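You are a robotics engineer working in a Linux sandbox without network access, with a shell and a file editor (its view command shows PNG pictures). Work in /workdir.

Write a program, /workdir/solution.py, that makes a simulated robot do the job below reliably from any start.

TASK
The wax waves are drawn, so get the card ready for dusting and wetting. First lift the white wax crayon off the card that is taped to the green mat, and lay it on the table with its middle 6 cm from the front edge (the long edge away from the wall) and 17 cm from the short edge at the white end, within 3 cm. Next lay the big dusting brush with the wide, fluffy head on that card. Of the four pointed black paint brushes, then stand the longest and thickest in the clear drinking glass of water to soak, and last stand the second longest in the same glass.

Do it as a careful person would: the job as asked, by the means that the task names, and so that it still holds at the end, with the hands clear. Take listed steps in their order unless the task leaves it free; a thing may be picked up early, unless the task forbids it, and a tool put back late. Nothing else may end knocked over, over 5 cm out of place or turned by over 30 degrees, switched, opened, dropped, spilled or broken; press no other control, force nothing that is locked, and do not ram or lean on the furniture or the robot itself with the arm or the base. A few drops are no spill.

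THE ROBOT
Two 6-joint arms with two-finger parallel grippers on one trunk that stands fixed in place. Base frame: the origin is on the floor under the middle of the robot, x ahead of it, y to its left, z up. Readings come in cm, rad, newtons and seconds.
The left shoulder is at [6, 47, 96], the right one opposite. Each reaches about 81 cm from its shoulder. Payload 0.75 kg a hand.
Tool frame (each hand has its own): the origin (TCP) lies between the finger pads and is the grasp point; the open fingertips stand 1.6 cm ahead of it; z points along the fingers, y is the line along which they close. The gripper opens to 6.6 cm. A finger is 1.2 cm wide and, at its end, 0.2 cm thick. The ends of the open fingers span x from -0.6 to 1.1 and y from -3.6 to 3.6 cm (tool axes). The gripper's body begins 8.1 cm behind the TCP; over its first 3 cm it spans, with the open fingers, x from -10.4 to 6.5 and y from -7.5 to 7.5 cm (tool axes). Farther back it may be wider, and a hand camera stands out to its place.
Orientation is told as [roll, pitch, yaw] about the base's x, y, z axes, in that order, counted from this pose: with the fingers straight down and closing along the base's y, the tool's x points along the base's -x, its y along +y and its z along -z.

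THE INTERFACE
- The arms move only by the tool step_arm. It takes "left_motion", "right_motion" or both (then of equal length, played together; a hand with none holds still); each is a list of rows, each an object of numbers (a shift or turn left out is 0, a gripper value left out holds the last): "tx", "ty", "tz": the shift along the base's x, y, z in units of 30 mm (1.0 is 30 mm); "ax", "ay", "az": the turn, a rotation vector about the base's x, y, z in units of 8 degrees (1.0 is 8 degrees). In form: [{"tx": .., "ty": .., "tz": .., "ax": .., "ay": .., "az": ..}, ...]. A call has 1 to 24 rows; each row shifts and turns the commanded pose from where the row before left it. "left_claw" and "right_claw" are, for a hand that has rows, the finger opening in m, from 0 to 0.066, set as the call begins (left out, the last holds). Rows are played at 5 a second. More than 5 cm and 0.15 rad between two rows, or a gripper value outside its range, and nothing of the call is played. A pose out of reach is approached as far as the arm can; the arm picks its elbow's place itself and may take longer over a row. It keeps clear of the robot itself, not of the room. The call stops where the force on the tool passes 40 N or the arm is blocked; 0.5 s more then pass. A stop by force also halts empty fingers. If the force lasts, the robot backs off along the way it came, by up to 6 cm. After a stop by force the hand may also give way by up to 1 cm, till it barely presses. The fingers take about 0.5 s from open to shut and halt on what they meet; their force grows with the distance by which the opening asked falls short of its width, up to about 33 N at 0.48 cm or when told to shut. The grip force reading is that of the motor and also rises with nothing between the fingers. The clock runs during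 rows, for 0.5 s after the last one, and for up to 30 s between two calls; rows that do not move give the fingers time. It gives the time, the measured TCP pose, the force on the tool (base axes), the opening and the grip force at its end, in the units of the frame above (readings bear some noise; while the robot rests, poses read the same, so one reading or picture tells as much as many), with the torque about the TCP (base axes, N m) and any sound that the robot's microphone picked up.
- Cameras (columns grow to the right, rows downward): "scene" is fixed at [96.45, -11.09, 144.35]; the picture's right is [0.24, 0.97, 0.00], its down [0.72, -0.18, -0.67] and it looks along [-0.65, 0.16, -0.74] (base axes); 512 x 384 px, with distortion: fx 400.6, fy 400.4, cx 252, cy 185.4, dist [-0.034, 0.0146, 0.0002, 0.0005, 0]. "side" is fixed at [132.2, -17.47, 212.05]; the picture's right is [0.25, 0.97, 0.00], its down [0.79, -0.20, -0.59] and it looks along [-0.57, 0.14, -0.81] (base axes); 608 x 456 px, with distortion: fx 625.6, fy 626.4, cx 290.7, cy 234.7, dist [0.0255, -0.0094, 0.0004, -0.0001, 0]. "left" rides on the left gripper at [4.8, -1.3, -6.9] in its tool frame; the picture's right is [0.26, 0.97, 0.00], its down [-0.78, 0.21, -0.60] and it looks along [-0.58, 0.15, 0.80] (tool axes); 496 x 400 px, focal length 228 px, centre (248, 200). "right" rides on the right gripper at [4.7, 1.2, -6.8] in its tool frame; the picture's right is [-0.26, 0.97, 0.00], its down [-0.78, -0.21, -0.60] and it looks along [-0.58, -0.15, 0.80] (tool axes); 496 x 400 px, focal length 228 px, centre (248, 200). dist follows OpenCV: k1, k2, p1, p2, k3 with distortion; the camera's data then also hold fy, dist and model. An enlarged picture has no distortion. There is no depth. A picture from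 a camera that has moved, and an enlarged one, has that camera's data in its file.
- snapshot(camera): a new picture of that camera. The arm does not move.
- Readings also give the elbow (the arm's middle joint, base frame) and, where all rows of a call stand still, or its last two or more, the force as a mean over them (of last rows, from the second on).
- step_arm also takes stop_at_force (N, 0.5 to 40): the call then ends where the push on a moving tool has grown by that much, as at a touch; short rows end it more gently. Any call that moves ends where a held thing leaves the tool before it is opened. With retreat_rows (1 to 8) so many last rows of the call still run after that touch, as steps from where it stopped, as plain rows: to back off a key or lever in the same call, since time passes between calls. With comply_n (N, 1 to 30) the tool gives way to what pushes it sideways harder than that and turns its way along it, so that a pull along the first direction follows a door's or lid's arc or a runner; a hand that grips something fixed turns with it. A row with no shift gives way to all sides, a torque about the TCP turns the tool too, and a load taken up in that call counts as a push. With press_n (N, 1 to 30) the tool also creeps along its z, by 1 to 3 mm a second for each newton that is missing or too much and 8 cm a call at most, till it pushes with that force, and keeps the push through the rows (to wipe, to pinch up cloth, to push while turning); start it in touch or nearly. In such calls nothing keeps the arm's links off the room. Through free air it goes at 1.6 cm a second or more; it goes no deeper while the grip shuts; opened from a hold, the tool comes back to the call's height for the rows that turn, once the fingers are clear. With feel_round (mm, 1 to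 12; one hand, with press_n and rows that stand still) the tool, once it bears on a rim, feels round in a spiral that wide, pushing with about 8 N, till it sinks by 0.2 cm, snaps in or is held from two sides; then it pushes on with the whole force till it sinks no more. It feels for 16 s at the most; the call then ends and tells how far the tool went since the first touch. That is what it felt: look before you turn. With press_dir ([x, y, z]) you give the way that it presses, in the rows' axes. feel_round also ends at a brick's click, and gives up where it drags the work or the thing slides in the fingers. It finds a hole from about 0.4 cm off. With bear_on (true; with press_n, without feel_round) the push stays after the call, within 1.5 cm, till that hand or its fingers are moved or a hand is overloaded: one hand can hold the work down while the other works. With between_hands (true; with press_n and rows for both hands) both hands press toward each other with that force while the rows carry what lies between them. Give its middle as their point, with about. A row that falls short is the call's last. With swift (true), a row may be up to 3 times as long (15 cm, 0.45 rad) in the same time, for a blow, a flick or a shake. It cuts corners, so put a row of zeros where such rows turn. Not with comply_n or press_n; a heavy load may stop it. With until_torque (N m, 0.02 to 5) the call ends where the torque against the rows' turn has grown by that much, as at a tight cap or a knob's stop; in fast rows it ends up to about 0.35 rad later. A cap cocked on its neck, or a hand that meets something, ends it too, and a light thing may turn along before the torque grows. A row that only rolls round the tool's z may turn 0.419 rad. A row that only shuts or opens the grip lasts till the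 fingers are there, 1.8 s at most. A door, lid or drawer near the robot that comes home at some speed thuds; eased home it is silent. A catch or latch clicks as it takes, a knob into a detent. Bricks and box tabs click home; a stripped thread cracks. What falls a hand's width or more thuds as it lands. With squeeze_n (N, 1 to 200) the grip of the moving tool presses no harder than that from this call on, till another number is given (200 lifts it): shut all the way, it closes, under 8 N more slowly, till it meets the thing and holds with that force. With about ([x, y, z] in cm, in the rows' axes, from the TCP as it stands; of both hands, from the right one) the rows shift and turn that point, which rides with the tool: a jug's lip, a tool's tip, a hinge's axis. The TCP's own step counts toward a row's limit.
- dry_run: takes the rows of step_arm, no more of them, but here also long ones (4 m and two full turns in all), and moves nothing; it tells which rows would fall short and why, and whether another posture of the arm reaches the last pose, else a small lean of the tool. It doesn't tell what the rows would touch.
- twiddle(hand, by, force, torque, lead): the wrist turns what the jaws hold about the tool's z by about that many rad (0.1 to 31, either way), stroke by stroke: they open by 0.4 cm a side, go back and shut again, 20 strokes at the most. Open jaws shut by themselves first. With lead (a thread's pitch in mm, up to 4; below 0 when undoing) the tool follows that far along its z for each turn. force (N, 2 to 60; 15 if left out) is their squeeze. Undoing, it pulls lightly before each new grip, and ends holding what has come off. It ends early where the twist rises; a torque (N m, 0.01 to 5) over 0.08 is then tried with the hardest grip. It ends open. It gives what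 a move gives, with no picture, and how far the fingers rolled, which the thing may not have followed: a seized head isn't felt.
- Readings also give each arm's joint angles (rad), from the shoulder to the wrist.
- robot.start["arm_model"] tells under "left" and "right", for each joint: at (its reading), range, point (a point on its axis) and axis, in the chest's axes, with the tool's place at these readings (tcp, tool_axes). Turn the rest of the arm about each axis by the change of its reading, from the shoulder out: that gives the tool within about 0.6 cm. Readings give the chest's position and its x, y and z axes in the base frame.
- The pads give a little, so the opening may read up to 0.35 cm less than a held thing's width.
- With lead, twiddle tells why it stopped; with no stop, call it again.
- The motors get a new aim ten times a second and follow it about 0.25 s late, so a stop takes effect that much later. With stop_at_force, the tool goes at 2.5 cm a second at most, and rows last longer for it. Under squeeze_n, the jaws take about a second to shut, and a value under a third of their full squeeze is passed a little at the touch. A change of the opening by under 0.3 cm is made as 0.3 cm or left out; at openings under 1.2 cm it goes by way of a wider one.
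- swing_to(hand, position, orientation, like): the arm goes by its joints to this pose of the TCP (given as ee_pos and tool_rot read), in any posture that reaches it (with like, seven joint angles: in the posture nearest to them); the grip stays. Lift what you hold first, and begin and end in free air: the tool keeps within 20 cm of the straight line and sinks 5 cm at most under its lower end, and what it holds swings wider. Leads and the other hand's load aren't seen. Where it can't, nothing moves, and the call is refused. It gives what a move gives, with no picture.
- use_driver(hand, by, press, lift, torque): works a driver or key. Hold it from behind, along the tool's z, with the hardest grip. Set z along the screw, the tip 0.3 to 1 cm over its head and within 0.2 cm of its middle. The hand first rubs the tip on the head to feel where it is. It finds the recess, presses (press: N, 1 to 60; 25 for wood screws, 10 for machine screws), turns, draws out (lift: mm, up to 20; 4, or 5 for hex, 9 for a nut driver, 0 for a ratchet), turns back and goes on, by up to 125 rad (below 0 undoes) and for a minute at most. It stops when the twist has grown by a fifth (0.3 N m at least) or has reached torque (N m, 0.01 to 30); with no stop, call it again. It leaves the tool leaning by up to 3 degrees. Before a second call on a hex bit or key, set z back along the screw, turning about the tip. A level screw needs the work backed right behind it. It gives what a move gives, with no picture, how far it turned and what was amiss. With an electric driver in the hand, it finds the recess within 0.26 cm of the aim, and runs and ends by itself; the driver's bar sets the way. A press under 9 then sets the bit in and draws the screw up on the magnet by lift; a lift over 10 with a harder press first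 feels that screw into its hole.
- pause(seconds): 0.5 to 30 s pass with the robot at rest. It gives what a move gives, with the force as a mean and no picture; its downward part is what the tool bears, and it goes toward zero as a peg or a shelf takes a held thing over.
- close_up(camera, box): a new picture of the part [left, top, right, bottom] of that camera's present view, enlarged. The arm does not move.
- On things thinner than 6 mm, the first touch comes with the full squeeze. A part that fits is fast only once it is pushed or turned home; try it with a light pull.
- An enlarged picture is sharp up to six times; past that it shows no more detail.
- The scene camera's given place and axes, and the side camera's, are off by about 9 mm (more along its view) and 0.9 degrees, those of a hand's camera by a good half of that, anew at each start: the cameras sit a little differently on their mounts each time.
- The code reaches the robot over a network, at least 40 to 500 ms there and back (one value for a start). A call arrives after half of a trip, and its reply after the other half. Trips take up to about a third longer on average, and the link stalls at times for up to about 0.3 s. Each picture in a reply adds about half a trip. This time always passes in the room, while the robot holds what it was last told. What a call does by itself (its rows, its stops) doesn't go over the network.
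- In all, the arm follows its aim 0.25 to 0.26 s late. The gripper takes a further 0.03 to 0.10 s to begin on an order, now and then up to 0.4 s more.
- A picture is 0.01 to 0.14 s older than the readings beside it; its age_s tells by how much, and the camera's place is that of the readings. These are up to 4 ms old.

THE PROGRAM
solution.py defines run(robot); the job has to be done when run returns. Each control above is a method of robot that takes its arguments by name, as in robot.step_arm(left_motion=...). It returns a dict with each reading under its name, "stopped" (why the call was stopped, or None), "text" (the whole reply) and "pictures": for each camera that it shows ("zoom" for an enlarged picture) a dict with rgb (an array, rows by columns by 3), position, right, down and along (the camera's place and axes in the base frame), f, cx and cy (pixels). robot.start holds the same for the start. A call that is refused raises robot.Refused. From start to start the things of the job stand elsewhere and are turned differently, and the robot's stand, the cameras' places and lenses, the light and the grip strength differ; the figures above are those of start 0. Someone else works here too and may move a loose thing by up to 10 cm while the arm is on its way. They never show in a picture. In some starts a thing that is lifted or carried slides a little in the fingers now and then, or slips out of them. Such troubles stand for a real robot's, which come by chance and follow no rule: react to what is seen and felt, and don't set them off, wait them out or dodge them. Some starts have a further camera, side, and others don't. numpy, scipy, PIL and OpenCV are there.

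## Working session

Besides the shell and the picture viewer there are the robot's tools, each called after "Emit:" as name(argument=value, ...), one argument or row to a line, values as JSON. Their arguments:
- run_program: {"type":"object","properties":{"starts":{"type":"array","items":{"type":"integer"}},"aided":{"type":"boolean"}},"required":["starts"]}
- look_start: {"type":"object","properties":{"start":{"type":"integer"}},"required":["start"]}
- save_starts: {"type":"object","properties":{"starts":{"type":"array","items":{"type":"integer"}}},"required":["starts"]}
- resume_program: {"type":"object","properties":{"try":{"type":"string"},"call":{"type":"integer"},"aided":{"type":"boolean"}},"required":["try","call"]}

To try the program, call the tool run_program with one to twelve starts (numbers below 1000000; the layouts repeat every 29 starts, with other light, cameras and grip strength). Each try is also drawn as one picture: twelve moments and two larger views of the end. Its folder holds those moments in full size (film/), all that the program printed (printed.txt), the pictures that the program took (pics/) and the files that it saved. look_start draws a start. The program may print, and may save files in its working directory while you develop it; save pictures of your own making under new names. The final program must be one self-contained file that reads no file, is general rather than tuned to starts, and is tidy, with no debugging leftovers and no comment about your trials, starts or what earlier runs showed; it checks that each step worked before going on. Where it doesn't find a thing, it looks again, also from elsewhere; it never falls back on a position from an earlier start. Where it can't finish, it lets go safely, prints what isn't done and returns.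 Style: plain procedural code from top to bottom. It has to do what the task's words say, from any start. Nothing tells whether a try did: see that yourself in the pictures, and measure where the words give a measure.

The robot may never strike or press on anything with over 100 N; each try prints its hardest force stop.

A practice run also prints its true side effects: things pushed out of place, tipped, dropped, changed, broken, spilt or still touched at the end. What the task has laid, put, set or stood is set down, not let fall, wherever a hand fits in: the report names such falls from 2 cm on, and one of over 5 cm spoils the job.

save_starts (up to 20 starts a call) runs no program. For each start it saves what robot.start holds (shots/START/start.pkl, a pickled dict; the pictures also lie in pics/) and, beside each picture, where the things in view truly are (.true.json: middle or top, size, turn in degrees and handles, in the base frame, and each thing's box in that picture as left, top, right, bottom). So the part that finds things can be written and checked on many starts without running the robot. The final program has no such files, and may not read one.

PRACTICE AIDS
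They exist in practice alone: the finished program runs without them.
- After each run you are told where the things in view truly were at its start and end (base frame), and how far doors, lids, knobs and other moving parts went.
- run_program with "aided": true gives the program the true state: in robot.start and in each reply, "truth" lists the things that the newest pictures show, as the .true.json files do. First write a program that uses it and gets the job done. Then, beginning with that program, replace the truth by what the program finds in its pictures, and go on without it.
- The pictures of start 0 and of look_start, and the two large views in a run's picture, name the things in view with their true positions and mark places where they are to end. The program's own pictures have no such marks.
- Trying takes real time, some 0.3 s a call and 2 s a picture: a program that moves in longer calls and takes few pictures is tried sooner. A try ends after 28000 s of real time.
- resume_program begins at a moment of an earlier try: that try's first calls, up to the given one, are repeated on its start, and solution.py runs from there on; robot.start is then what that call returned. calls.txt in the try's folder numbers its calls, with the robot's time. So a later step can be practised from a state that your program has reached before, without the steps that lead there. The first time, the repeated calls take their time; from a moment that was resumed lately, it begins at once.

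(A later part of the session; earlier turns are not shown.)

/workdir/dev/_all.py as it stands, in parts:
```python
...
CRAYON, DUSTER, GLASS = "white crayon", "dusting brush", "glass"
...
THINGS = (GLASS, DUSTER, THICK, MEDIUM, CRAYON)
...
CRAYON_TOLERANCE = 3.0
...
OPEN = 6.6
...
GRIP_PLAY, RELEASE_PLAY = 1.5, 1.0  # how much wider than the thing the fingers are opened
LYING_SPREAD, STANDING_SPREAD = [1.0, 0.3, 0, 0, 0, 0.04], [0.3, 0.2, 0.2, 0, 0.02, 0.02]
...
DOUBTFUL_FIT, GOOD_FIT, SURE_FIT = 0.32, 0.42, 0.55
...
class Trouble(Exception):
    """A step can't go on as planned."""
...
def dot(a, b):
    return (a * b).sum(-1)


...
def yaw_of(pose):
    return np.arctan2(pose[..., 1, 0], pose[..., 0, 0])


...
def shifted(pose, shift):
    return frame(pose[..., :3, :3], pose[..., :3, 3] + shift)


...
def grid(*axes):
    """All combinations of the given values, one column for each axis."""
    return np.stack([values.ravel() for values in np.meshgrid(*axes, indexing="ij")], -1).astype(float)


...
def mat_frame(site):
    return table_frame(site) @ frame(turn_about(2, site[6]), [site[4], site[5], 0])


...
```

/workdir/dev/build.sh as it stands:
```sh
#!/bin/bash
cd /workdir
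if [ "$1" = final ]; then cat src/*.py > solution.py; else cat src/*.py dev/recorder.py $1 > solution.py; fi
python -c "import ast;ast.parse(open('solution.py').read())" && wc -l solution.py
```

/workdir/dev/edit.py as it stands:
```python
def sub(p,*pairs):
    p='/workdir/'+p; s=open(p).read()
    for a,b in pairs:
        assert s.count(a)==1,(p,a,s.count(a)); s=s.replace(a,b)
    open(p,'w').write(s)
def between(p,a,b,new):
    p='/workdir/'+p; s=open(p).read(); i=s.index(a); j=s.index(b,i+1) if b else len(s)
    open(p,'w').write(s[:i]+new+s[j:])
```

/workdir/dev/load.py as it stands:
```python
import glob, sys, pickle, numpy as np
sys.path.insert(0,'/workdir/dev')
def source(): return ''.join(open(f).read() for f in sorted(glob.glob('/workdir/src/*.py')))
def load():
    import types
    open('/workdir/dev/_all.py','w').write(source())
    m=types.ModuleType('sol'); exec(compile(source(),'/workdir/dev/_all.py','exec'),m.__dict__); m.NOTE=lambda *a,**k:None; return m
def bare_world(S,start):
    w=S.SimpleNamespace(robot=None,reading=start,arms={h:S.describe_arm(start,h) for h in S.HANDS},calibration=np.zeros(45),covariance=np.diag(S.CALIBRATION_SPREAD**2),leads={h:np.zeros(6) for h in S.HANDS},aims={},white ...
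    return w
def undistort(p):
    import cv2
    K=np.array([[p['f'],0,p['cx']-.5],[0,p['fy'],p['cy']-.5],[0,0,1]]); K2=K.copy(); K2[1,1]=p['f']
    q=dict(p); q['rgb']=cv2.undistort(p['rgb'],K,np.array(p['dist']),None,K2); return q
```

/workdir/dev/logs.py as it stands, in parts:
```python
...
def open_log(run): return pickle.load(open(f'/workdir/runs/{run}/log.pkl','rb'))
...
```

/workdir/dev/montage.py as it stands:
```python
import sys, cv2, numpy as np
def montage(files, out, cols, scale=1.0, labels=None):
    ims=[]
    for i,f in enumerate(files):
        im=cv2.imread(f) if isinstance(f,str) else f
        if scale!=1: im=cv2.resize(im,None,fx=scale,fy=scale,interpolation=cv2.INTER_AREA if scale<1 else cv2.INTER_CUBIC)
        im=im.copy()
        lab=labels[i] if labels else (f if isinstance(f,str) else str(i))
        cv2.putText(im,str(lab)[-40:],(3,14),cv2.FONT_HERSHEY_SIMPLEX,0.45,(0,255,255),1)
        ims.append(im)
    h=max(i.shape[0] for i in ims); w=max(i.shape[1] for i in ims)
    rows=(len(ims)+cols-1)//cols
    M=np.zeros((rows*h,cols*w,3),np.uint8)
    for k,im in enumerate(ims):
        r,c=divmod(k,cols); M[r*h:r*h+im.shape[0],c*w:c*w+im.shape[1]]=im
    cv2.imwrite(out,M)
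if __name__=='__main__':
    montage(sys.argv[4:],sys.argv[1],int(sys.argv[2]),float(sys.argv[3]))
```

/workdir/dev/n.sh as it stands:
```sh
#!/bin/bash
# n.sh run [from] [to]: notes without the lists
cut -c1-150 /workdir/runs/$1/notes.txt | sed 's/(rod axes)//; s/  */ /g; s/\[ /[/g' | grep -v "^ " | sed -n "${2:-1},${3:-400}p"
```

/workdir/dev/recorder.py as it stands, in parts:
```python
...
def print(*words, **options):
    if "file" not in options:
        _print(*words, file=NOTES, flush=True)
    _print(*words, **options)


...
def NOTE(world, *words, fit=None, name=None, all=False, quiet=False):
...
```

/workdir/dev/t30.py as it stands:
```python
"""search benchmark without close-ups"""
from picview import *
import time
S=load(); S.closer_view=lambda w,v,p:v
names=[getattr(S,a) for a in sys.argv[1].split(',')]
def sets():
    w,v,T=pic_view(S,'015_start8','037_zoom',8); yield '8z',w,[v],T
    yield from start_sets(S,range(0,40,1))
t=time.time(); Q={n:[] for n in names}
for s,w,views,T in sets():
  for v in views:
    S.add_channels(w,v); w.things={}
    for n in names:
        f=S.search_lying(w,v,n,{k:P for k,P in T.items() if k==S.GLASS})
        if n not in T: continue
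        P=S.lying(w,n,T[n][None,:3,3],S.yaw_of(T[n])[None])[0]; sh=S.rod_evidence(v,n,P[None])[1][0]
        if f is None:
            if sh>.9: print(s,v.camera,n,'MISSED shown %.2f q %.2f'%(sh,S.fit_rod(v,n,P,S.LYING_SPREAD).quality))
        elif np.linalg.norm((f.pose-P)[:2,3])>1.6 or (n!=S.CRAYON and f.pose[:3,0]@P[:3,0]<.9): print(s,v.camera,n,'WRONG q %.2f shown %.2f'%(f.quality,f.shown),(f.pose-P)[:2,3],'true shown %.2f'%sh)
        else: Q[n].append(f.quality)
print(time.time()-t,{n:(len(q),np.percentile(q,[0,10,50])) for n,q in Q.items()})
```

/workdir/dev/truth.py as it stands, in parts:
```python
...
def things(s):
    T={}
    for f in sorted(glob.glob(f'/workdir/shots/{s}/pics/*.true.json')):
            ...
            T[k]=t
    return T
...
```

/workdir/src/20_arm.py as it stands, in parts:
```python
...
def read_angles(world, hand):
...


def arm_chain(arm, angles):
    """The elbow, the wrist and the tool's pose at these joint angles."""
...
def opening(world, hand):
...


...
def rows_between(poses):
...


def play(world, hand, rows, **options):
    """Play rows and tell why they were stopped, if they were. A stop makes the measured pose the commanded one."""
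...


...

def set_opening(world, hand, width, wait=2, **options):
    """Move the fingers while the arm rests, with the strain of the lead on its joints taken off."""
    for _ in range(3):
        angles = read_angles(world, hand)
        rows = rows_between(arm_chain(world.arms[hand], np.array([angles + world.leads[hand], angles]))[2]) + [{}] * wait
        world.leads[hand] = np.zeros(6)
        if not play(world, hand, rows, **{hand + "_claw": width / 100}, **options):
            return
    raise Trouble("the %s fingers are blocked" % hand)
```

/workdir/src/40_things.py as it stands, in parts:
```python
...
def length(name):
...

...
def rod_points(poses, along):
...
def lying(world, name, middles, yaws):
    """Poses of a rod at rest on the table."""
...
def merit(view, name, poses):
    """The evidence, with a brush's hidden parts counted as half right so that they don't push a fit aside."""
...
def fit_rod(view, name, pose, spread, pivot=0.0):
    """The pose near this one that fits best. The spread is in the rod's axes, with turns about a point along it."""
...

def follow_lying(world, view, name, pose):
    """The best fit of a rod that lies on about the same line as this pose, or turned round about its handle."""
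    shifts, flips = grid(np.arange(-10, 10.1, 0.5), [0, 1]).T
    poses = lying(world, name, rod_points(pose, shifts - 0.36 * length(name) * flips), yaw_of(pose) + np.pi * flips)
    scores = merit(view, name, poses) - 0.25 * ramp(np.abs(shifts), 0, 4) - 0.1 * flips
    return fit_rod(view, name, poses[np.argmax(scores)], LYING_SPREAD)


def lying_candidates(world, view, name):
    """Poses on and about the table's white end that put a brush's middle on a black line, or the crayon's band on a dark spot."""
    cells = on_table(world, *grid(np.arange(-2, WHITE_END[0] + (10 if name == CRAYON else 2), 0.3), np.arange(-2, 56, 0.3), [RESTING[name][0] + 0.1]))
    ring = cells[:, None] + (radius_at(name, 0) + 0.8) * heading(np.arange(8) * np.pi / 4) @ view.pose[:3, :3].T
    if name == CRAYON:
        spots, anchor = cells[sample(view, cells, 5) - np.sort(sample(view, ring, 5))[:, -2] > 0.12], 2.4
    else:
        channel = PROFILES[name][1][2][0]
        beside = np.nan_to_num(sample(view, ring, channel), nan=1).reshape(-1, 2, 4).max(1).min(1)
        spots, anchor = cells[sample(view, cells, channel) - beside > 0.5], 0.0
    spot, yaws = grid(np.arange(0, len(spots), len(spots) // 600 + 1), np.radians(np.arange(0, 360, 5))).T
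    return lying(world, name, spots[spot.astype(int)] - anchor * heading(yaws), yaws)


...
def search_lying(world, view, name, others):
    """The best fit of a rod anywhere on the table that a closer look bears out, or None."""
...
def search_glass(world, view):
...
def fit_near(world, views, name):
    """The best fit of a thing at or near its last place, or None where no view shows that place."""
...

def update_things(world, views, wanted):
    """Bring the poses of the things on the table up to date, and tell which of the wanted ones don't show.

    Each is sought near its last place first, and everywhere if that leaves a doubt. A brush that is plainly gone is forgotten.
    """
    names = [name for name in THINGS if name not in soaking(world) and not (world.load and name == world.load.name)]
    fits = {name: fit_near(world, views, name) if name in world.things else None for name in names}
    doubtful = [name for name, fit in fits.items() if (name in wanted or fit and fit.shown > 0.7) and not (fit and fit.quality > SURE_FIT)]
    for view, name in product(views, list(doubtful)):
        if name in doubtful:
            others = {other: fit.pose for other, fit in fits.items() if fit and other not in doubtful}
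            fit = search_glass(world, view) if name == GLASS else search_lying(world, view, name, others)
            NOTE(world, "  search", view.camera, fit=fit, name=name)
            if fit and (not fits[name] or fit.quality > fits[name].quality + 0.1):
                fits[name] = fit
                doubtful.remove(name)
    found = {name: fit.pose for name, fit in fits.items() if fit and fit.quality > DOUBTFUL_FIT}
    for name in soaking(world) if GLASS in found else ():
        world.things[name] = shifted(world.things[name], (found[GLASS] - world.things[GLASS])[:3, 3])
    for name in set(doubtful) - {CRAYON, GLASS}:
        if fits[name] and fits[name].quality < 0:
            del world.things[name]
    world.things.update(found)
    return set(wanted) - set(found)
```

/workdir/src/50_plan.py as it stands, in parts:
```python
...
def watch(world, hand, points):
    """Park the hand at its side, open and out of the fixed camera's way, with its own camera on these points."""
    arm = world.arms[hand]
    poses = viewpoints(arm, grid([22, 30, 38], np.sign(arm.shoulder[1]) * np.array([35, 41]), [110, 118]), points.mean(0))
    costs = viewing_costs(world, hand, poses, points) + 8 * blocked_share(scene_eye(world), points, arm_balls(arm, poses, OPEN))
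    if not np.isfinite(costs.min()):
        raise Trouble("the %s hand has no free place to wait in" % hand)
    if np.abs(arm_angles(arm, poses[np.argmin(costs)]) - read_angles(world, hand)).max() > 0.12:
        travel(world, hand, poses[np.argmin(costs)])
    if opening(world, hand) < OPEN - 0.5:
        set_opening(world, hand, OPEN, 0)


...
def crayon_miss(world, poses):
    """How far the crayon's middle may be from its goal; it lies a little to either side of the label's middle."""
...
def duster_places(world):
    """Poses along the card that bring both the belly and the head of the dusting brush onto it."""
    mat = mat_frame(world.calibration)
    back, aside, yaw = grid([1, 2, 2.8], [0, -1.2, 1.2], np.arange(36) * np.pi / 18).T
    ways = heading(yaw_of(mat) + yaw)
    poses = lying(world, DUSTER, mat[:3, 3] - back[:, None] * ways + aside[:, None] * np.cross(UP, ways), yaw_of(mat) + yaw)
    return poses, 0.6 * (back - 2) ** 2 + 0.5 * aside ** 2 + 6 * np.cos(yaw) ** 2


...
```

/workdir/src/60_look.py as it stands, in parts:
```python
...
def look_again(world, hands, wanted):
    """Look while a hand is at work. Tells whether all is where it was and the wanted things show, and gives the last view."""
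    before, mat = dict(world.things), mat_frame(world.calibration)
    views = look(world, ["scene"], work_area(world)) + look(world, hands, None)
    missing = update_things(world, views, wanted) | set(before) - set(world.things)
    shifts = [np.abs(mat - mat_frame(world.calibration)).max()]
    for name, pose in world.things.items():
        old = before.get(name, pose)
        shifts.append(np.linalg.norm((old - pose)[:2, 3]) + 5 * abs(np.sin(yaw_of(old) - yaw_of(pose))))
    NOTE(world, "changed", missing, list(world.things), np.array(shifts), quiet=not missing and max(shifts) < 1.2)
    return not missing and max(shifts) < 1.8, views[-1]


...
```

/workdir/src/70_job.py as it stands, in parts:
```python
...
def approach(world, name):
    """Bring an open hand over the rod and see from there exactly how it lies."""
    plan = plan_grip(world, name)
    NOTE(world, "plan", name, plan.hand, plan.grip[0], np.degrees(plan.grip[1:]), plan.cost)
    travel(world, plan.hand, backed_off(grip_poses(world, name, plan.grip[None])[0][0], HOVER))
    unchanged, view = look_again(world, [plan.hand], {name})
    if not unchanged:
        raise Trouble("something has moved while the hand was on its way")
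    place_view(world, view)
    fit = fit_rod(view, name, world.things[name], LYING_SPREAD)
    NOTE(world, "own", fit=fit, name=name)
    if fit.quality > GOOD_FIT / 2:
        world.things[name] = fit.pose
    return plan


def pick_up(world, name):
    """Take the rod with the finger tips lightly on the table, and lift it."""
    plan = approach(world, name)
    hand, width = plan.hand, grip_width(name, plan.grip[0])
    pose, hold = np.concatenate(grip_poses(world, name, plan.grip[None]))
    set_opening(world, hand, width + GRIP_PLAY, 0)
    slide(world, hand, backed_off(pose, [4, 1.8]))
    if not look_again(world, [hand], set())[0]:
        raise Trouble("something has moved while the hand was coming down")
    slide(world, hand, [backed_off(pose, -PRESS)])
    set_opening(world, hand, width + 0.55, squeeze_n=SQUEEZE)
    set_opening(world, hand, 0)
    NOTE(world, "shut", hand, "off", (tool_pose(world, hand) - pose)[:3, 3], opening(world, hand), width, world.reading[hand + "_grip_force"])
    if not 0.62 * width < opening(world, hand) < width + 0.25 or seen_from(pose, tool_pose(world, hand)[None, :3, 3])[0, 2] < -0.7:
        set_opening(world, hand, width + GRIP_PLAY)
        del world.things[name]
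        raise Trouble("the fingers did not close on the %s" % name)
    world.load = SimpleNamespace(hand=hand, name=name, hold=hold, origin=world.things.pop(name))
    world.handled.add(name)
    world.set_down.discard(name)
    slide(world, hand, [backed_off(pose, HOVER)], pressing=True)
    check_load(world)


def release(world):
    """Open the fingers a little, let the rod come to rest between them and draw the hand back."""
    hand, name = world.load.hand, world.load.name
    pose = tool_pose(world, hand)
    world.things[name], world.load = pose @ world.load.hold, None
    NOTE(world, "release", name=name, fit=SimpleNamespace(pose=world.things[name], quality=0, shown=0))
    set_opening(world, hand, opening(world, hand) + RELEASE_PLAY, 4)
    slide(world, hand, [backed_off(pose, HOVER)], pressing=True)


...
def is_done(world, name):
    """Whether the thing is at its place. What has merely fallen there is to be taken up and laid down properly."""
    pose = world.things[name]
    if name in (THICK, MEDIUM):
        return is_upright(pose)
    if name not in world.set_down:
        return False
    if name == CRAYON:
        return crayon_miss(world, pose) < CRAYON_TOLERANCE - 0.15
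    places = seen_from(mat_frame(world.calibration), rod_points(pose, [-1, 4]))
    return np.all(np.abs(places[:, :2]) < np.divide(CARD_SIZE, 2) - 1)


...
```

View /workdir/dev/m1.png

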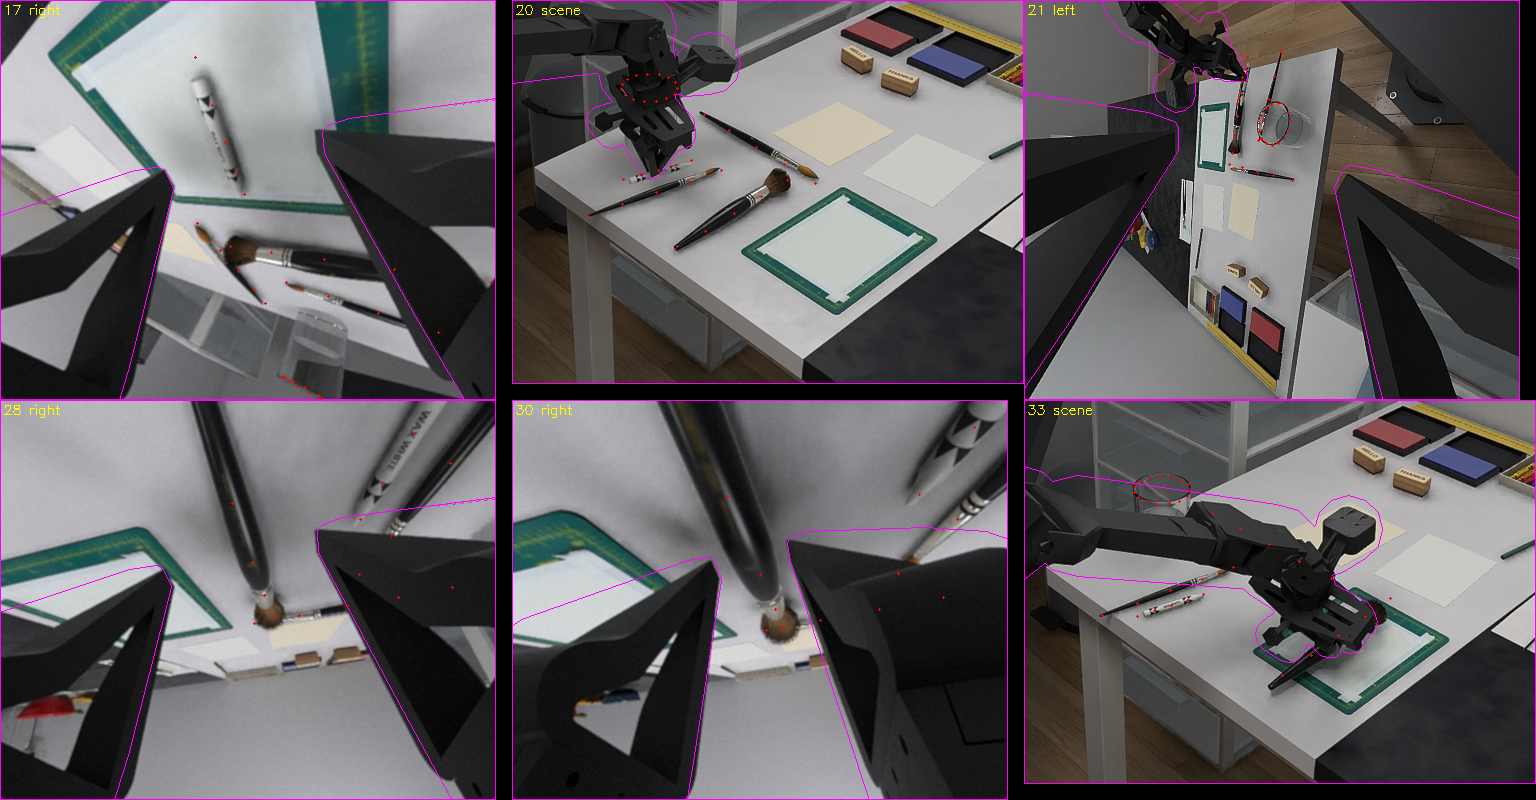

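```bash
cd /workdir; export OPENBLAS_NUM_THREADS=1; cat > /tmp/e.py <<'EOF'
import sys; sys.path.insert(0,'/workdir/dev')
from edit import *
between('src/40_things.py','def follow_lying','def lying_candidates','''def follow_lying(world, view, name, pose):
    """The best fit of a rod that lies at this pose, elsewhere on its line, or turned round about its handle."""
    shifts, flips = grid(np.arange(-10, 10.1, 0.5), [0, 1]).T
    poses = lying(world, name, rod_points(pose, shifts - 0.36 * length(name) * flips), yaw_of(pose) + np.pi * flips)
    moves = np.abs(shifts) + 2 * flips
    there, elsewhere = poses[np.argmin(moves)], poses[np.argmax(merit(view, name, poses) - 0.06 * np.minimum(moves, 4))]
    fit = fit_rod(view, name, there, LYING_SPREAD)
    if np.abs(there - elsewhere).max() > 0.6:
        other = fit_rod(view, name, elsewhere, LYING_SPREAD)
        if other.quality > fit.quality and other.shown > min(fit.shown - 0.2, 0.8):
            return other
    return fit


''')
between('src/40_things.py','def update_things',None,'''def pose_change(old, new):
    return np.linalg.norm((old - new)[:2, 3]) + 5 * abs(np.sin(yaw_of(old) - yaw_of(new)))


def update_things(world, views, wanted):
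    """Bring the poses of the things on the table up to date, and tell which of the wanted ones don't show.

    Each is sought near its last place first, and everywhere if that leaves a doubt. A weak fit
    only confirms the last place, and a brush that is plainly gone from there is forgotten.
    """
    names = [name for name in THINGS if not (world.load and name == world.load.name)]
    fits = {name: fit_near(world, views, name) if name in set(world.things) - soaking(world) else None for name in names}
    found = {name: fit.pose for name, fit in fits.items() if fit and fit.quality > SURE_FIT}
    doubtful = [name for name, fit in fits.items() if name not in found and (name in wanted or fit and fit.shown > 0.7)]
    for view, name in product(views, doubtful):
        if name not in found:
            others = {other: pose for other, pose in world.things.items() if other not in doubtful} | found
            fit = search_glass(world, view) if name == GLASS else search_lying(world, view, name, others)
            NOTE(world, "  search", view.camera, fit=fit, name=name)
            if fit and (not fits[name] or fit.quality > fits[name].quality + 0.1):
                found[name] = fit.pose
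    for name in doubtful:
        if fits[name] and name not in found:
            if fits[name].quality > DOUBTFUL_FIT and pose_change(world.things[name], fits[name].pose) < 2:
                found[name] = world.things[name]
            elif fits[name].quality < 0 and name not in (CRAYON, GLASS):
                del world.things[name]
    for name in soaking(world) if GLASS in found else ():
        world.things[name] = shifted(world.things[name], (found[GLASS] - world.things[GLASS])[:3, 3])
    world.things.update(found)
    return set(wanted) - set(found)


''')
sub('src/60_look.py',('''    shifts = [np.abs(mat - mat_frame(world.calibration)).max()]
    for name, pose in world.things.items():
        old = before.get(name, pose)
        shifts.append(np.linalg.norm((old - pose)[:2, 3]) + 5 * abs(np.sin(yaw_of(old) - yaw_of(pose))))
''','''    shifts = [pose_change(before.get(name, pose), pose) for name, pose in world.things.items()]
    shifts.append(pose_change(mat, mat_frame(world.calibration)))
'''))
sub('src/70_job.py',('''        world.things[name] = fit.pose
''','''        world.things[name] = shifted(fit.pose, dot((world.things[name] - fit.pose)[:3, 3], fit.pose[:3, 0]) * fit.pose[:3, 0])
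'''),("see from there exactly how it lies","see from there exactly on which line it lies"),
('''        return crayon_miss(world, pose) < CRAYON_TOLERANCE - 0.15
''','''        return crayon_miss(world, pose) < CRAYON_TOLERANCE + (0.4 if DUSTER in world.handled else -0.15)
'''))
sub('src/50_plan.py',('grid([1, 2, 2.8], [0, -1.2, 1.2]','grid([0.8, 1.7, 2.5], [0, -1.2, 1.2]'),('0.6 * (back - 2) ** 2','0.6 * (back - 1.7) ** 2'))
EOF
python /tmp/e.py; python --version; dev/build.sh; python dev/t30.py MEDIUM,DUSTER
```

```text
Python 3.13.15
1636 solution.py
2 scene dusting brush MISSED shown 0.97 q 0.77
4 left second longest paint brush MISSED shown 0.91 q 0.90
10 scene second longest paint brush MISSED shown 1.00 q 0.58
19 scene second longest paint brush MISSED shown 1.00 q 0.61
21 scene second longest paint brush MISSED shown 1.00 q 0.54
24 left second longest paint brush MISSED shown 0.97 q 0.86
24 right dusting brush MISSED shown 0.92 q 0.73
27 left second longest paint brush MISSED shown 0.91 q 0.93
31 scene second longest paint brush MISSED shown 1.00 q 0.66
37 scene second longest paint brush MISSED shown 1.00 q 0.46
38 scene second longest paint brush MISSED shown 1.00 q 0.60
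141.49604773521423 {'second longest paint brush': (43, array([0.62, 0.73, 0.87])), 'dusting brush': (42, array([0.56, 0.64, 0.81]))}
```

Emit:
run_program(
  starts=[11,12,13,14],
  aided=true,
)

```text
start 11: the program ran to its end; ended at 274 s after 173 calls; force stops 0; side effects: none; picture: runs/017_start11/film.png
truly, at the start (base frame, cm): white wax crayon middle [37.9, -17.8, 76.7], turned 79.0 degrees; front of the craft table top [35.5, -55.0, 76.0], turned -90.0 degrees; soft dusting brush middle [31.5, -5.8, 77.0], turned -5.0 degrees; watercolour card middle [38.8, -18.9, 76.2], turned -90.0 degrees; thick paint brush middle [49.0, 5.4, 76.6], turned 91.0 degrees; brush glass top [42.0, 15.2, 77.2], turned -94.0 degrees; medium paint brush middle [35.4, 2.4, 76.4], turned -7.0 degrees; brush glass middle [42.0, 15.2, 80.6], turned -94.0 degrees; bottom-edge tape strip middle [31.8, -18.9, 76.2], turned -90.0 degrees; left-edge tape strip middle [39.0, -13.5, 76.3], turned 180.0 degrees; small craft mat middle [39.0, -19.0, 76.1], turned -90.0 degrees; right-edge tape strip middle [38.9, -24.4, 76.3], turned -179.0 degrees; top-edge tape strip middle [45.7, -18.9, 76.2], turned -90.0 degrees; flat greeting card middle [59.0, -2.0, 76.0], turned -93.0 degrees; practice card middle [61.0, -16.0, 76.0], turned -86.0 degrees; fine paint brush middle [62.2, -32.6, 76.3], turned 4.0 degrees
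truly, at the end (base frame, cm): white wax crayon middle [27.3, 1.5, 76.4], turned 169.0 degrees; soft dusting brush middle [38.0, -19.0, 77.2], turned 0.0 degrees; watercolour card middle [39.3, -19.0, 76.2], turned -90.0 degrees; thick paint brush middle [45.7, 15.7, 86.2], turned 180.0 degrees; brush glass top [42.0, 15.2, 77.2], turned -94.0 degrees; medium paint brush middle [38.9, 14.2, 85.4], turned 42.0 degrees; bottom-edge tape strip middle [32.3, -18.9, 76.2], turned -90.0 degrees; right-edge tape strip middle [39.4, -24.4, 76.3], turned -180.0 degrees; brush glass middle [42.0, 15.2, 80.6], turned -94.0 degrees; small craft mat middle [39.5, -19.1, 76.1], turned -90.0 degrees
The job is done.
cpu 29.9 pictures 76 MB 340

start 12: the program ran to its end; ended at 310 s after 173 calls; force stops 0; side effects: none; picture: runs/017_start12/film.png
truly, at the start (base frame, cm): white wax crayon middle [60.6, -7.0, 76.7], turned 124.0 degrees; front of the craft table top [85.2, -35.0, 76.0], turned -45.0 degrees; soft dusting brush middle [49.5, -1.4, 77.0], turned 45.0 degrees; watercolour card middle [62.0, -7.2, 76.2], turned -45.0 degrees; thick paint brush middle [49.4, 22.7, 76.6], turned 22.0 degrees; brush glass top [32.0, 12.4, 77.2], turned -20.0 degrees; medium paint brush middle [40.8, 1.1, 76.4], turned 54.0 degrees; brush glass middle [32.0, 12.4, 80.6], turned -20.0 degrees; bottom-edge tape strip middle [57.1, -12.0, 76.2], turned -45.0 degrees; left-edge tape strip middle [58.3, -3.2, 76.3], turned -135.0 degrees; flat greeting card middle [64.3, 19.1, 76.0], turned -48.0 degrees; small craft mat middle [62.2, -7.1, 76.1], turned -45.0 degrees; right-edge tape strip middle [66.0, -10.9, 76.3], turned -134.0 degrees; top-edge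 tape strip middle [66.9, -2.3, 76.2], turned -45.0 degrees
truly, at the end (base frame, cm): white wax crayon middle [38.0, 2.6, 76.4], turned 50.0 degrees; front of the craft table top [85.2, -35.0, 76.0], turned -45.0 degrees; soft dusting brush middle [59.5, -9.3, 77.3], turned 44.0 degrees; watercolour card middle [61.2, -7.2, 76.2], turned -45.0 degrees; thick paint brush middle [34.1, 15.4, 86.1], turned -124.0 degrees; brush glass top [32.0, 12.4, 77.2], turned -20.0 degrees; medium paint brush middle [29.8, 10.3, 85.2], turned 57.0 degrees; brush glass middle [32.0, 12.4, 80.6], turned -20.0 degrees
The job is done.
cpu 31.5 pictures 78 MB 429

start 13: the program ran to its end; ended at 321 s after 181 calls; force stops 1, the hardest at 40 N; side effects: none; picture: runs/017_start13/film.png
truly, at the start (base frame, cm): white wax crayon middle [37.9, -17.8, 76.7], turned 79.0 degrees; front of the craft table top [35.5, -55.0, 76.0], turned -90.0 degrees; soft dusting brush middle [36.1, -6.6, 77.0], turned 13.0 degrees; watercolour card middle [38.8, -18.9, 76.2], turned -90.0 degrees; thick paint brush middle [52.0, 5.3, 76.6], turned 178.0 degrees; brush glass top [37.8, 14.8, 77.2], turned -105.0 degrees; medium paint brush middle [36.1, 1.0, 76.4], turned 0.0 degrees; right-edge tape strip middle [38.9, -24.4, 76.3], turned -179.0 degrees; brush glass middle [37.8, 14.8, 80.6], turned -105.0 degrees; top-edge tape strip middle [45.7, -18.9, 76.2], turned -90.0 degrees; small craft mat middle [39.0, -19.0, 76.1], turned -90.0 degrees; left-edge tape strip middle [39.0, -13.5, 76.3], turned 180.0 degrees; bottom-edge tape strip middle [31.8, -18.9, 76.2], turned -90.0 degrees; fine paint brush middle [62.2, -32.6, 76.3], turned 4.0 degrees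; thin paint brush middle [64.2, -33.5, 76.4], turned 7.0 degrees; practice card middle [61.0, -16.0, 76.0], turned -86.0 degrees
truly, at the end (base frame, cm): white wax crayon middle [28.9, 3.6, 76.4], turned 0.0 degrees; front of the craft table top [35.5, -55.0, 76.0], turned -90.0 degrees; soft dusting brush middle [38.5, -18.7, 77.2], turned 0.0 degrees; watercolour card middle [39.4, -18.4, 76.2], turned -90.0 degrees; thick paint brush middle [39.3, 18.2, 86.2], turned -121.0 degrees; brush glass top [37.8, 14.8, 77.2], turned -105.0 degrees; medium paint brush middle [40.4, 16.4, 85.2], turned -134.0 degrees; brush glass middle [37.8, 14.8, 80.6], turned -105.0 degrees; right-edge tape strip middle [39.5, -23.8, 76.3], turned -180.0 degrees; bottom-edge tape strip middle [32.5, -18.3, 76.2], turned -90.0 degrees; small craft mat middle [39.6, -18.4, 76.1], turned -90.0 degrees
   call 73 STOPPED stopped in row 2 (right hand): the force on the tool passed its limit at 40 N (the readings are from after the stop); the commanded pose is now the measured one
The job is done.
cpu 31.1 pictures 81 MB 446

start 14: the program ran to its end; ended at 284 s after 180 calls; force stops 1, the hardest at 40 N; side effects: none; picture: runs/017_start14/film.png
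truly, at the start (base frame, cm): white wax crayon middle [37.9, -17.8, 76.7], turned 79.0 degrees; front of the craft table top [35.5, -55.0, 76.0], turned -90.0 degrees; soft dusting brush middle [34.9, -7.9, 77.0], turned -178.0 degrees; watercolour card middle [38.8, -18.9, 76.2], turned -90.0 degrees; thick paint brush middle [56.7, 9.6, 76.6], turned 152.0 degrees; brush glass top [37.4, 10.1, 77.2], turned 40.0 degrees; medium paint brush middle [35.7, -0.3, 76.4], turned -9.0 degrees; right-edge tape strip middle [38.9, -24.4, 76.3], turned -179.0 degrees; small craft mat middle [39.0, -19.0, 76.1], turned -90.0 degrees; bottom-edge tape strip middle [31.8, -18.9, 76.2], turned -90.0 degrees; top-edge tape strip middle [45.7, -18.9, 76.2], turned -90.0 degrees; left-edge tape strip middle [39.0, -13.5, 76.3], turned 180.0 degrees; brush glass middle [37.4, 10.1, 80.6], turned 40.0 degrees; practice card middle [61.0, -16.0, 76.0], turned -86.0 degrees; fine paint brush middle [62.2, -32.6, 76.3], turned 4.0 degrees; thin paint brush middle [64.2, -33.5, 76.4], turned 7.0 degrees
truly, at the end (base frame, cm): white wax crayon middle [29.2, 3.8, 76.4], turned -9.0 degrees; front of the craft table top [35.5, -55.0, 76.0], turned -90.0 degrees; soft dusting brush middle [41.5, -19.2, 77.3], turned -180.0 degrees; watercolour card middle [39.3, -19.3, 76.2], turned -90.0 degrees; thick paint brush middle [40.6, 8.3, 86.2], turned 157.0 degrees; brush glass top [37.4, 10.1, 77.2], turned 40.0 degrees; medium paint brush middle [35.0, 12.0, 85.1], turned -29.0 degrees; bottom-edge tape strip middle [32.3, -19.3, 76.2], turned -90.0 degrees; brush glass middle [37.4, 10.1, 80.6], turned 40.0 degrees; right-edge tape strip middle [39.4, -24.8, 76.3], turned -179.0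 degrees; small craft mat middle [39.5, -19.4, 76.1], turned -90.0 degrees
   call 74 STOPPED stopped in row 1 (right hand): the force on the tool passed its limit at 40 N (the readings are from after the stop); the commanded pose is now the measured one
The job is done.
cpu 34.5 pictures 82 MB 449
```

```bash
cd /workdir; cat > dev/t36.py <<'EOF'
"""t36.py run from to: the moves"""
from logs import *
L=open_log(sys.argv[1])
for m in L['moves']:
    if int(sys.argv[2])<=m['call']<=int(sys.argv[3]):
        a=m['arguments']; h=[k for k in a if k.endswith('_motion')][0][:-7]; r=m['reply']
        d=np.array([[x.get(k,0) for k in ('tx','ty','tz')] for x in a[h+'_motion']]).sum(0)*3
        print(m['call'],h,len(a[h+'_motion']),d,a.get(h+'_claw'),'->',np.array(r[h+'_ee_pos']),np.array(r[h+'_ft_force']).round(0),r[h+'_gripper_width'],r[h+'_grip_force'],(r['stopped'] or '')[:60],r.get('sound',''))
EOF
python dev/t36.py 017_start13 66 78; python dev/t36.py 017_start14 66 78; for s in 11 12 13 14; do echo == $s; dev/n.sh 017_start$s | grep -v "search scene.* q\|round set\|release\|assumed\| own \|plan "; done
```

```text
67 right 1 [ 0.04 -0.11  0.59] 0.033975 -> [33.   -7.15 83.05] [5. 8. 0.] 3.4 0.1  
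68 right 5 [ 0.81  0.46 -2.37] None -> [33.57 -6.77 81.34] [ -7. -11.   4.] 3.4 0.1  
69 right 4 [ 0.69  0.16 -2.19] None -> [34.2  -6.61 79.08] [ -7. -10.   5.] 3.4 0.0  
72 right 4 [ 0.46  0.15 -1.99] None -> [34.54 -6.35 77.69] [-11. -12.  16.] 3.51 2.3  
73 right 3 [-0.12  0.08  0.62] 0.024474999999999997 -> [34.62 -6.39 77.72] [0. 1. 1.] 2.92 0.0 stopped in row 2 (right hand): the force on the tool passed  
74 right 3 [0. 0. 0.] 0.024474999999999997 -> [34.69 -6.42 77.75] [ 2. -0.  0.] 2.44 0.0  
75 right 3 [0. 0. 0.] 0.0 -> [34.67 -6.41 77.75] [-4. -5.  0.] 1.78 20.1  
76 right 8 [-1.61 -0.41  6.59] None -> [33.19 -6.87 83.34] [ 9. 11. -6.] 1.78 20.2  
77 right 7 [  3.66 -11.71  -0.89] None -> [ 36.51 -18.4   82.91] [ 6.  8. -6.] 1.74 19.5  
68 right 1 [ 0.03 -0.1   0.6 ] 0.033975 -> [33.56 -7.85 83.11] [ 6. 10. -0.] 3.36 0.0  
69 right 5 [ 0.47 -0.6  -2.5 ] None -> [34.12 -8.25 81.52] [1. 1. 5.] 3.36 0.1  
70 right 4 [ 0.43  0.62 -1.88] None -> [34.34 -7.91 79.41] [ -8. -11.   4.] 3.36 0.1  
73 right 4 [ 0.36 -0.14 -2.13] None -> [34.64 -7.89 77.73] [-10.  -9.  12.] 3.42 2.0  
74 right 3 [-0.12  0.09  0.62] 0.024474999999999997 -> [34.69 -8.07 77.73] [0. 1. 4.] 2.56 3.2 stopped in row 1 (right hand): the force on the tool passed  
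75 right 3 [0. 0. 0.] 0.024474999999999997 -> [34.66 -8.   77.74] [-2. -1.  2.] 2.5 0.2  
76 right 3 [0. 0. 0.] 0.0 -> [34.72 -7.97 77.74] [2. 4. 1.] 1.76 21.5  
77 right 9 [-0.83  0.38  7.19] None -> [33.88 -7.93 83.49] [ 2.  1. -9.] 1.76 22.4  
78 right 8 [  7.44 -11.46  -1.13] None -> [ 41.1  -18.84  82.96] [11. 10. -6.] 1.76 22.4  
== 11
[32 v15 66s] rival second longest third longest 0.94 0.83
[45 v20 92s] shut right off [0.06 0.28 0.26] 0.74 0.8 20.5
[69 v31 124s] changed set() ['glass', 'dusting brush', 'longest paint brush', 'second longest paint brush', 'white crayon'] [0.02 1.27 0.02 0.12 0.23 
[72 v31 128s] shut right off [0.2 0.1 0.28] 1.78 1.9 18.7
[100 v42 168s] shut left off [0.03 -0.15 0.3 ] 0.96 1.04 20.6
[109 v47 181s] hold scene 1.5 0.0 longest paint q 0.57 shown 0.66 err [1.72 -0.59 0.14] yaw 174.9/178.0 pitch -58.8/60
[109 v47 181s] hold right 0.0 0.08 longest paint q 0.95 shown 0.77 err [-0.28 0.16 -0.01] yaw -179.7/178.0 pitch -59.3/60
[130 v57 211s] standing left longest paint q 0.82 shown 1.00 err [0.08 0.33 0.07] yaw -177.5/180.0 pitch -53.1/55
[144 v61 237s] shut left off [0.13 -0.29 0.2 ] 0.74 0.85 26.9
[152 v66 246s] hold scene 0.5 0.0 second longest q 0.11 shown 0.74 err [0.01 0.13 0.06] yaw 50.2/49.0 pitch -63.4/64
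[152 v66 246s] hold right 0.5 0.0 second longest q 0.69 shown 0.35 err [0.59 0.01 -0.08] yaw 50.8/49.0 pitch -60.9/64
[161 v72 252s] calibrate left 135 173 0.56
[172 v76 271s] standing left longest paint q 0.75 shown 1.00 err [0.06 0.33 0.05] yaw -177.6/180.0 pitch -53.1/55
[172 v76 271s] standing left second longest q 0.77 shown 1.00 err [0.12 -0.21 -0.03] yaw 40.8/42.0 pitch -54.0/59
The job is done.
cpu 29.9 pictures 76 MB 340
== 12
[32 v15 72s] rival second longest third longest 0.85 0.88
[45 v20 102s] shut right off [0.24 0.19 0.36] 0.73 0.8 24.3
[72 v31 148s] shut right off [0.25 0.33 0.23] 1.68 1.68 19.3
[76 v33 154s] follow left second longest q 0.36 shown 1.00 err [0.16 -0.07 0.02] yaw 53.9/54.0 pitch 0.6/1
[76 v33 154s] search scene second longest none
[77 v34 154s] refused left second longest q 0.47 shown 0.88 err [52.51 -17.65 -0.51] yaw 37.9/54.0 pitch 0.6/1
[78 v35 154s] search left second longest q 0.91 shown 1.00 err [-0.05 -0.02 0.02] yaw 53.9/54.0 pitch 0.6/1
[102 v44 198s] shut left off [0.15 -0.13 0.34] 0.99 1.04 19.6
[111 v49 211s] hold scene 0.5 0.0 longest paint q 0.15 shown 0.77 err [0.5 -0.09 -0.11] yaw -124.2/-124.0 pitch -59.7/61
[111 v49 211s] hold right 0.0 0.0 longest paint q 0.93 shown 0.71 err [-0.03 -0.11 -0.2 ] yaw -125.5/-124.0 pitch -61.2/61
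[131 v59 242s] standing left longest paint q 0.83 shown 1.00 err [-0.03 -0. 0.08] yaw -125.1/-124.0 pitch -53.1/53
[140 v63 256s] follow scene glass q 0.53 shown 0.62 err [-0.19 0.1 -0.03]
[143 v63 262s] shut right off [0.24 0.27 0.26] 0.65 0.68 24.9
[152 v68 275s] hold scene 0.0 0.04 second longest q 0.05 shown 0.35 err [0.98 -0.26 0.09] yaw 33.8/24.0 pitch -65.3/94
[152 v68 275s] hold left -0.5 0.08 second longest q 0.92 shown 0.50 err [0.41 0.16 0.31] yaw 22.2/24.0 pitch -66.6/94
[172 v78 306s] standing left longest paint q 0.70 shown 1.00 err [-0.15 0.11 -0.03] yaw -120.9/-124.0 pitch -53.3/53
[172 v78 306s] standing left second longest q 0.71 shown 1.00 err [0.04 0.13 0.07] yaw 58.0/57.0 pitch -53.4/91
The job is done.
cpu 31.5 pictures 78 MB 429
== 13
[6 v2 16s] calibrate left 35 48 1.48
[17 v6 46s] calibrate right 31 48 4.47
[20 v7 56s] calibrate right 36 48 4.32
[44 v20 98s] shut right off [0.15 0.32 0.29] 0.74 0.8 20.0
[75 v31 155s] shut right off [0.07 0.04 0.36] 1.78 1.9 20.1
[103 v42 198s] shut left off [0.32 -0.31 0.45] 1.0 1.13 19.9
[111 v47 210s] hold scene 0.5 0.0 longest paint q 0.85 shown 0.63 err [0.08 0.03 -0.01] yaw -151.8/-153.0 pitch -65.3/65
[111 v47 210s] hold right 0.0 -0.04 longest paint q 0.69 shown 0.77 err [0.1 0.42 0.06] yaw -149.7/-153.0 pitch -63.6/65
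[117 v52 216s] hold scene 0.0 0.0 longest paint q 0.84 shown 0.74 err [-0.02 0.37 0.07] yaw -117.4/-120.0 pitch -59.9/65
[117 v52 216s] hold right 0.0 0.0 longest paint q 0.70 shown 0.77 err [-0.01 0.02 -0.17] yaw -118.4/-120.0 pitch -57.6/65
[138 v62 250s] standing left longest paint q 0.64 shown 1.00 err [0.12 0.01 -0.02] yaw -117.9/-121.0 pitch -53.1/63
[150 v66 272s] shut left off [0. -0.07 0.34] 0.78 0.85 20.0
[159 v71 284s] hold scene 0.5 0.0 second longest q 0.92 shown 0.68 err [0.03 -0.09 -0. ] yaw -134.5/-138.0 pitch -62.3/63
[159 v71 284s] hold right -2.0 0.48 second longest q -0.06 shown 0.21 err [-2. -0.05 0.01] yaw -79.0/-138.0 pitch -85.3/63
[180 v81 318s] standing left longest paint q 0.32 shown 1.00 err [0.05 0.17 -0.12] yaw -120.8/-121.0 pitch -53.1/63
[180 v81 318s] standing left second longest q 0.68 shown 1.00 err [-0.05 0.1 -0.09] yaw -132.3/-134.0 pitch -54.0/54
The job is done.
cpu 31.1 pictures 81 MB 446
== 14
[17 v6 44s] calibrate right 21 48 1.61
[44 v20 91s] shut right off [0.15 0.24 0.15] 0.76 0.8 21.9
[49 v22 100s] follow scene second longest q 0.40 shown 0.82 err [0.04 0. 0.02] yaw -9.9/-9.0 pitch 0.6/1
[49 v22 100s] follow left second longest q 0.19 shown 0.71 err [0.51 0.26 0.02] yaw -7.1/-9.0 pitch 0.6/1
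[49 v22 100s] search scene second longest none
[49 v22 100s] search left second longest none
[76 v31 144s] shut right off [0.11 0.02 0.17] 1.76 1.9 21.5
[80 v33 149s] follow scene white crayon q 0.53 shown 1.00 err [-0.62 -0.07 0.02] yaw -13.7/-9.0 pitch 0.0/26
[84 v35 153s] follow scene white crayon q 0.54 shown 1.00 err [-0.65 -0.02 0.02] yaw -13.4/-9.0 pitch 0.0/26
[93 v39 165s] follow scene white crayon q 0.54 shown 1.00 err [0.6 0.07 0.02] yaw 166.8/-9.0 pitch 0.0/26
[105 v43 184s] shut left off [0.2 -0.11 0.06] 1.01 1.13 21.7
[113 v48 194s] hold scene 1.0 0.0 longest paint q 0.92 shown 0.57 err [0.51 0.38 -0.15] yaw -169.0/-167.0 pitch -61.8/62
[113 v48 194s] hold right 0.5 0.0 longest paint q 0.88 shown 0.74 err [0.09 0.07 -0.14] yaw -166.9/-167.0 pitch -61.6/62
[117 v51 198s] follow scene white crayon q 0.53 shown 1.00 err [0.61 0.03 0.02] yaw 166.8/-9.0 pitch -0.0/26
[119 v53 198s] hold scene 0.0 0.0 longest paint q 0.61 shown 0.69 err [0.06 -0.18 -0.03] yaw 148.2/150.0 pitch -64.0/68
[119 v53 198s] hold right 0.0 0.0 longest paint q 0.98 shown 0.74 err [0.07 -0.09 -0.22] yaw 148.8/150.0 pitch -64.5/68
[138 v62 225s] follow scene white crayon q 0.54 shown 1.00 err [0.72 0.05 0.02] yaw 171.0/-9.0 pitch 0.0/26
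[140 v63 229s] standing left longest paint q 0.79 shown 1.00 err [0.01 0.06 -0.1 ] yaw 158.3/157.0 pitch -53.3/71
[144 v65 237s] follow scene white crayon q 0.52 shown 1.00 err [0.46 0.11 0.02] yaw 166.7/-9.0 pitch -0.0/26
[149 v67 242s] follow scene white crayon q 0.53 shown 1.00 err [0.68 -0.02 0.02] yaw 173.0/-9.0 pitch -0.0/26
[149 v67 242s] search scene white crayon none
[149 v67 242s] search right white crayon none
[152 v67 248s] shut right off [0.07 0.14 0.29] 0.63 0.68 21.4
[158 v70 256s] follow scene white crayon q -0.38 shown 1.00 err [1.18 -0.23 0.02] yaw 169.4/-9.0 pitch -0.0/26
[160 v72 256s] hold scene 3.0 -0.04 second longest q 0.66 shown 0.62 err [1.71 -0.05 0.17] yaw -46.9/-36.0 pitch -66.0/70
[160 v72 256s] hold left 0.5 -0.12 second longest q 0.98 shown 0.56 err [1.25 -0.29 0.31] yaw -39.6/-36.0 pitch -61.5/70
[165 v75 261s] follow scene white crayon q -0.34 shown 1.00 err [-0.5 1.35 0.02] yaw 176.6/-9.0 pitch 0.0/26
[179 v82 280s] standing left longest paint q 0.63 shown 1.00 err [0.01 0.11 -0.04] yaw 159.5/157.0 pitch -53.7/70
[179 v82 280s] standing left second longest q 0.75 shown 1.00 err [0.08 -0.03 0.02] yaw -30.9/-29.0 pitch -52.6/80
The job is done.
cpu 34.5 pictures 82 MB 449
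```

```bash
cd /workdir; cat > /tmp/e.py <<'EOF'
import sys; sys.path.insert(0,'/workdir/dev')
from edit import *
between('src/20_arm.py','def set_opening',None,'''def ease(world, hand):
    """Take the lead off the joints' commands, so that the resting hand presses less."""
    angles, lead = read_angles(world, hand), world.leads[hand]
    world.leads[hand] = np.zeros(6)
    play(world, hand, rows_between(arm_chain(world.arms[hand], np.array([angles + lead, angles]))[2]))


def set_opening(world, hand, width, rows=3, **options):
    for _ in range(3):
        if not play(world, hand, [{}] * rows, **{hand + "_claw": width / 100}, **options):
            return
    raise Trouble("the %s fingers are blocked" % hand)


''')
sub('src/50_plan.py',('set_opening(world, hand, OPEN, 0)','set_opening(world, hand, OPEN, 1)'))
sub('src/70_job.py',('set_opening(world, hand, width + GRIP_PLAY, 0)','set_opening(world, hand, width + GRIP_PLAY, 1)'),
('''    set_opening(world, hand, width + 0.55, squeeze''','''    ease(world, hand)
    set_opening(world, hand, width + 0.55, squeeze'''),
('''    set_opening(world, hand, opening(world, hand) + RELEASE_PLAY, 4)''','''    ease(world, hand)
    set_opening(world, hand, opening(world, hand) + RELEASE_PLAY, 5)'''))
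EOF
python /tmp/e.py; dev/build.sh
```

```text
1641 solution.py
```

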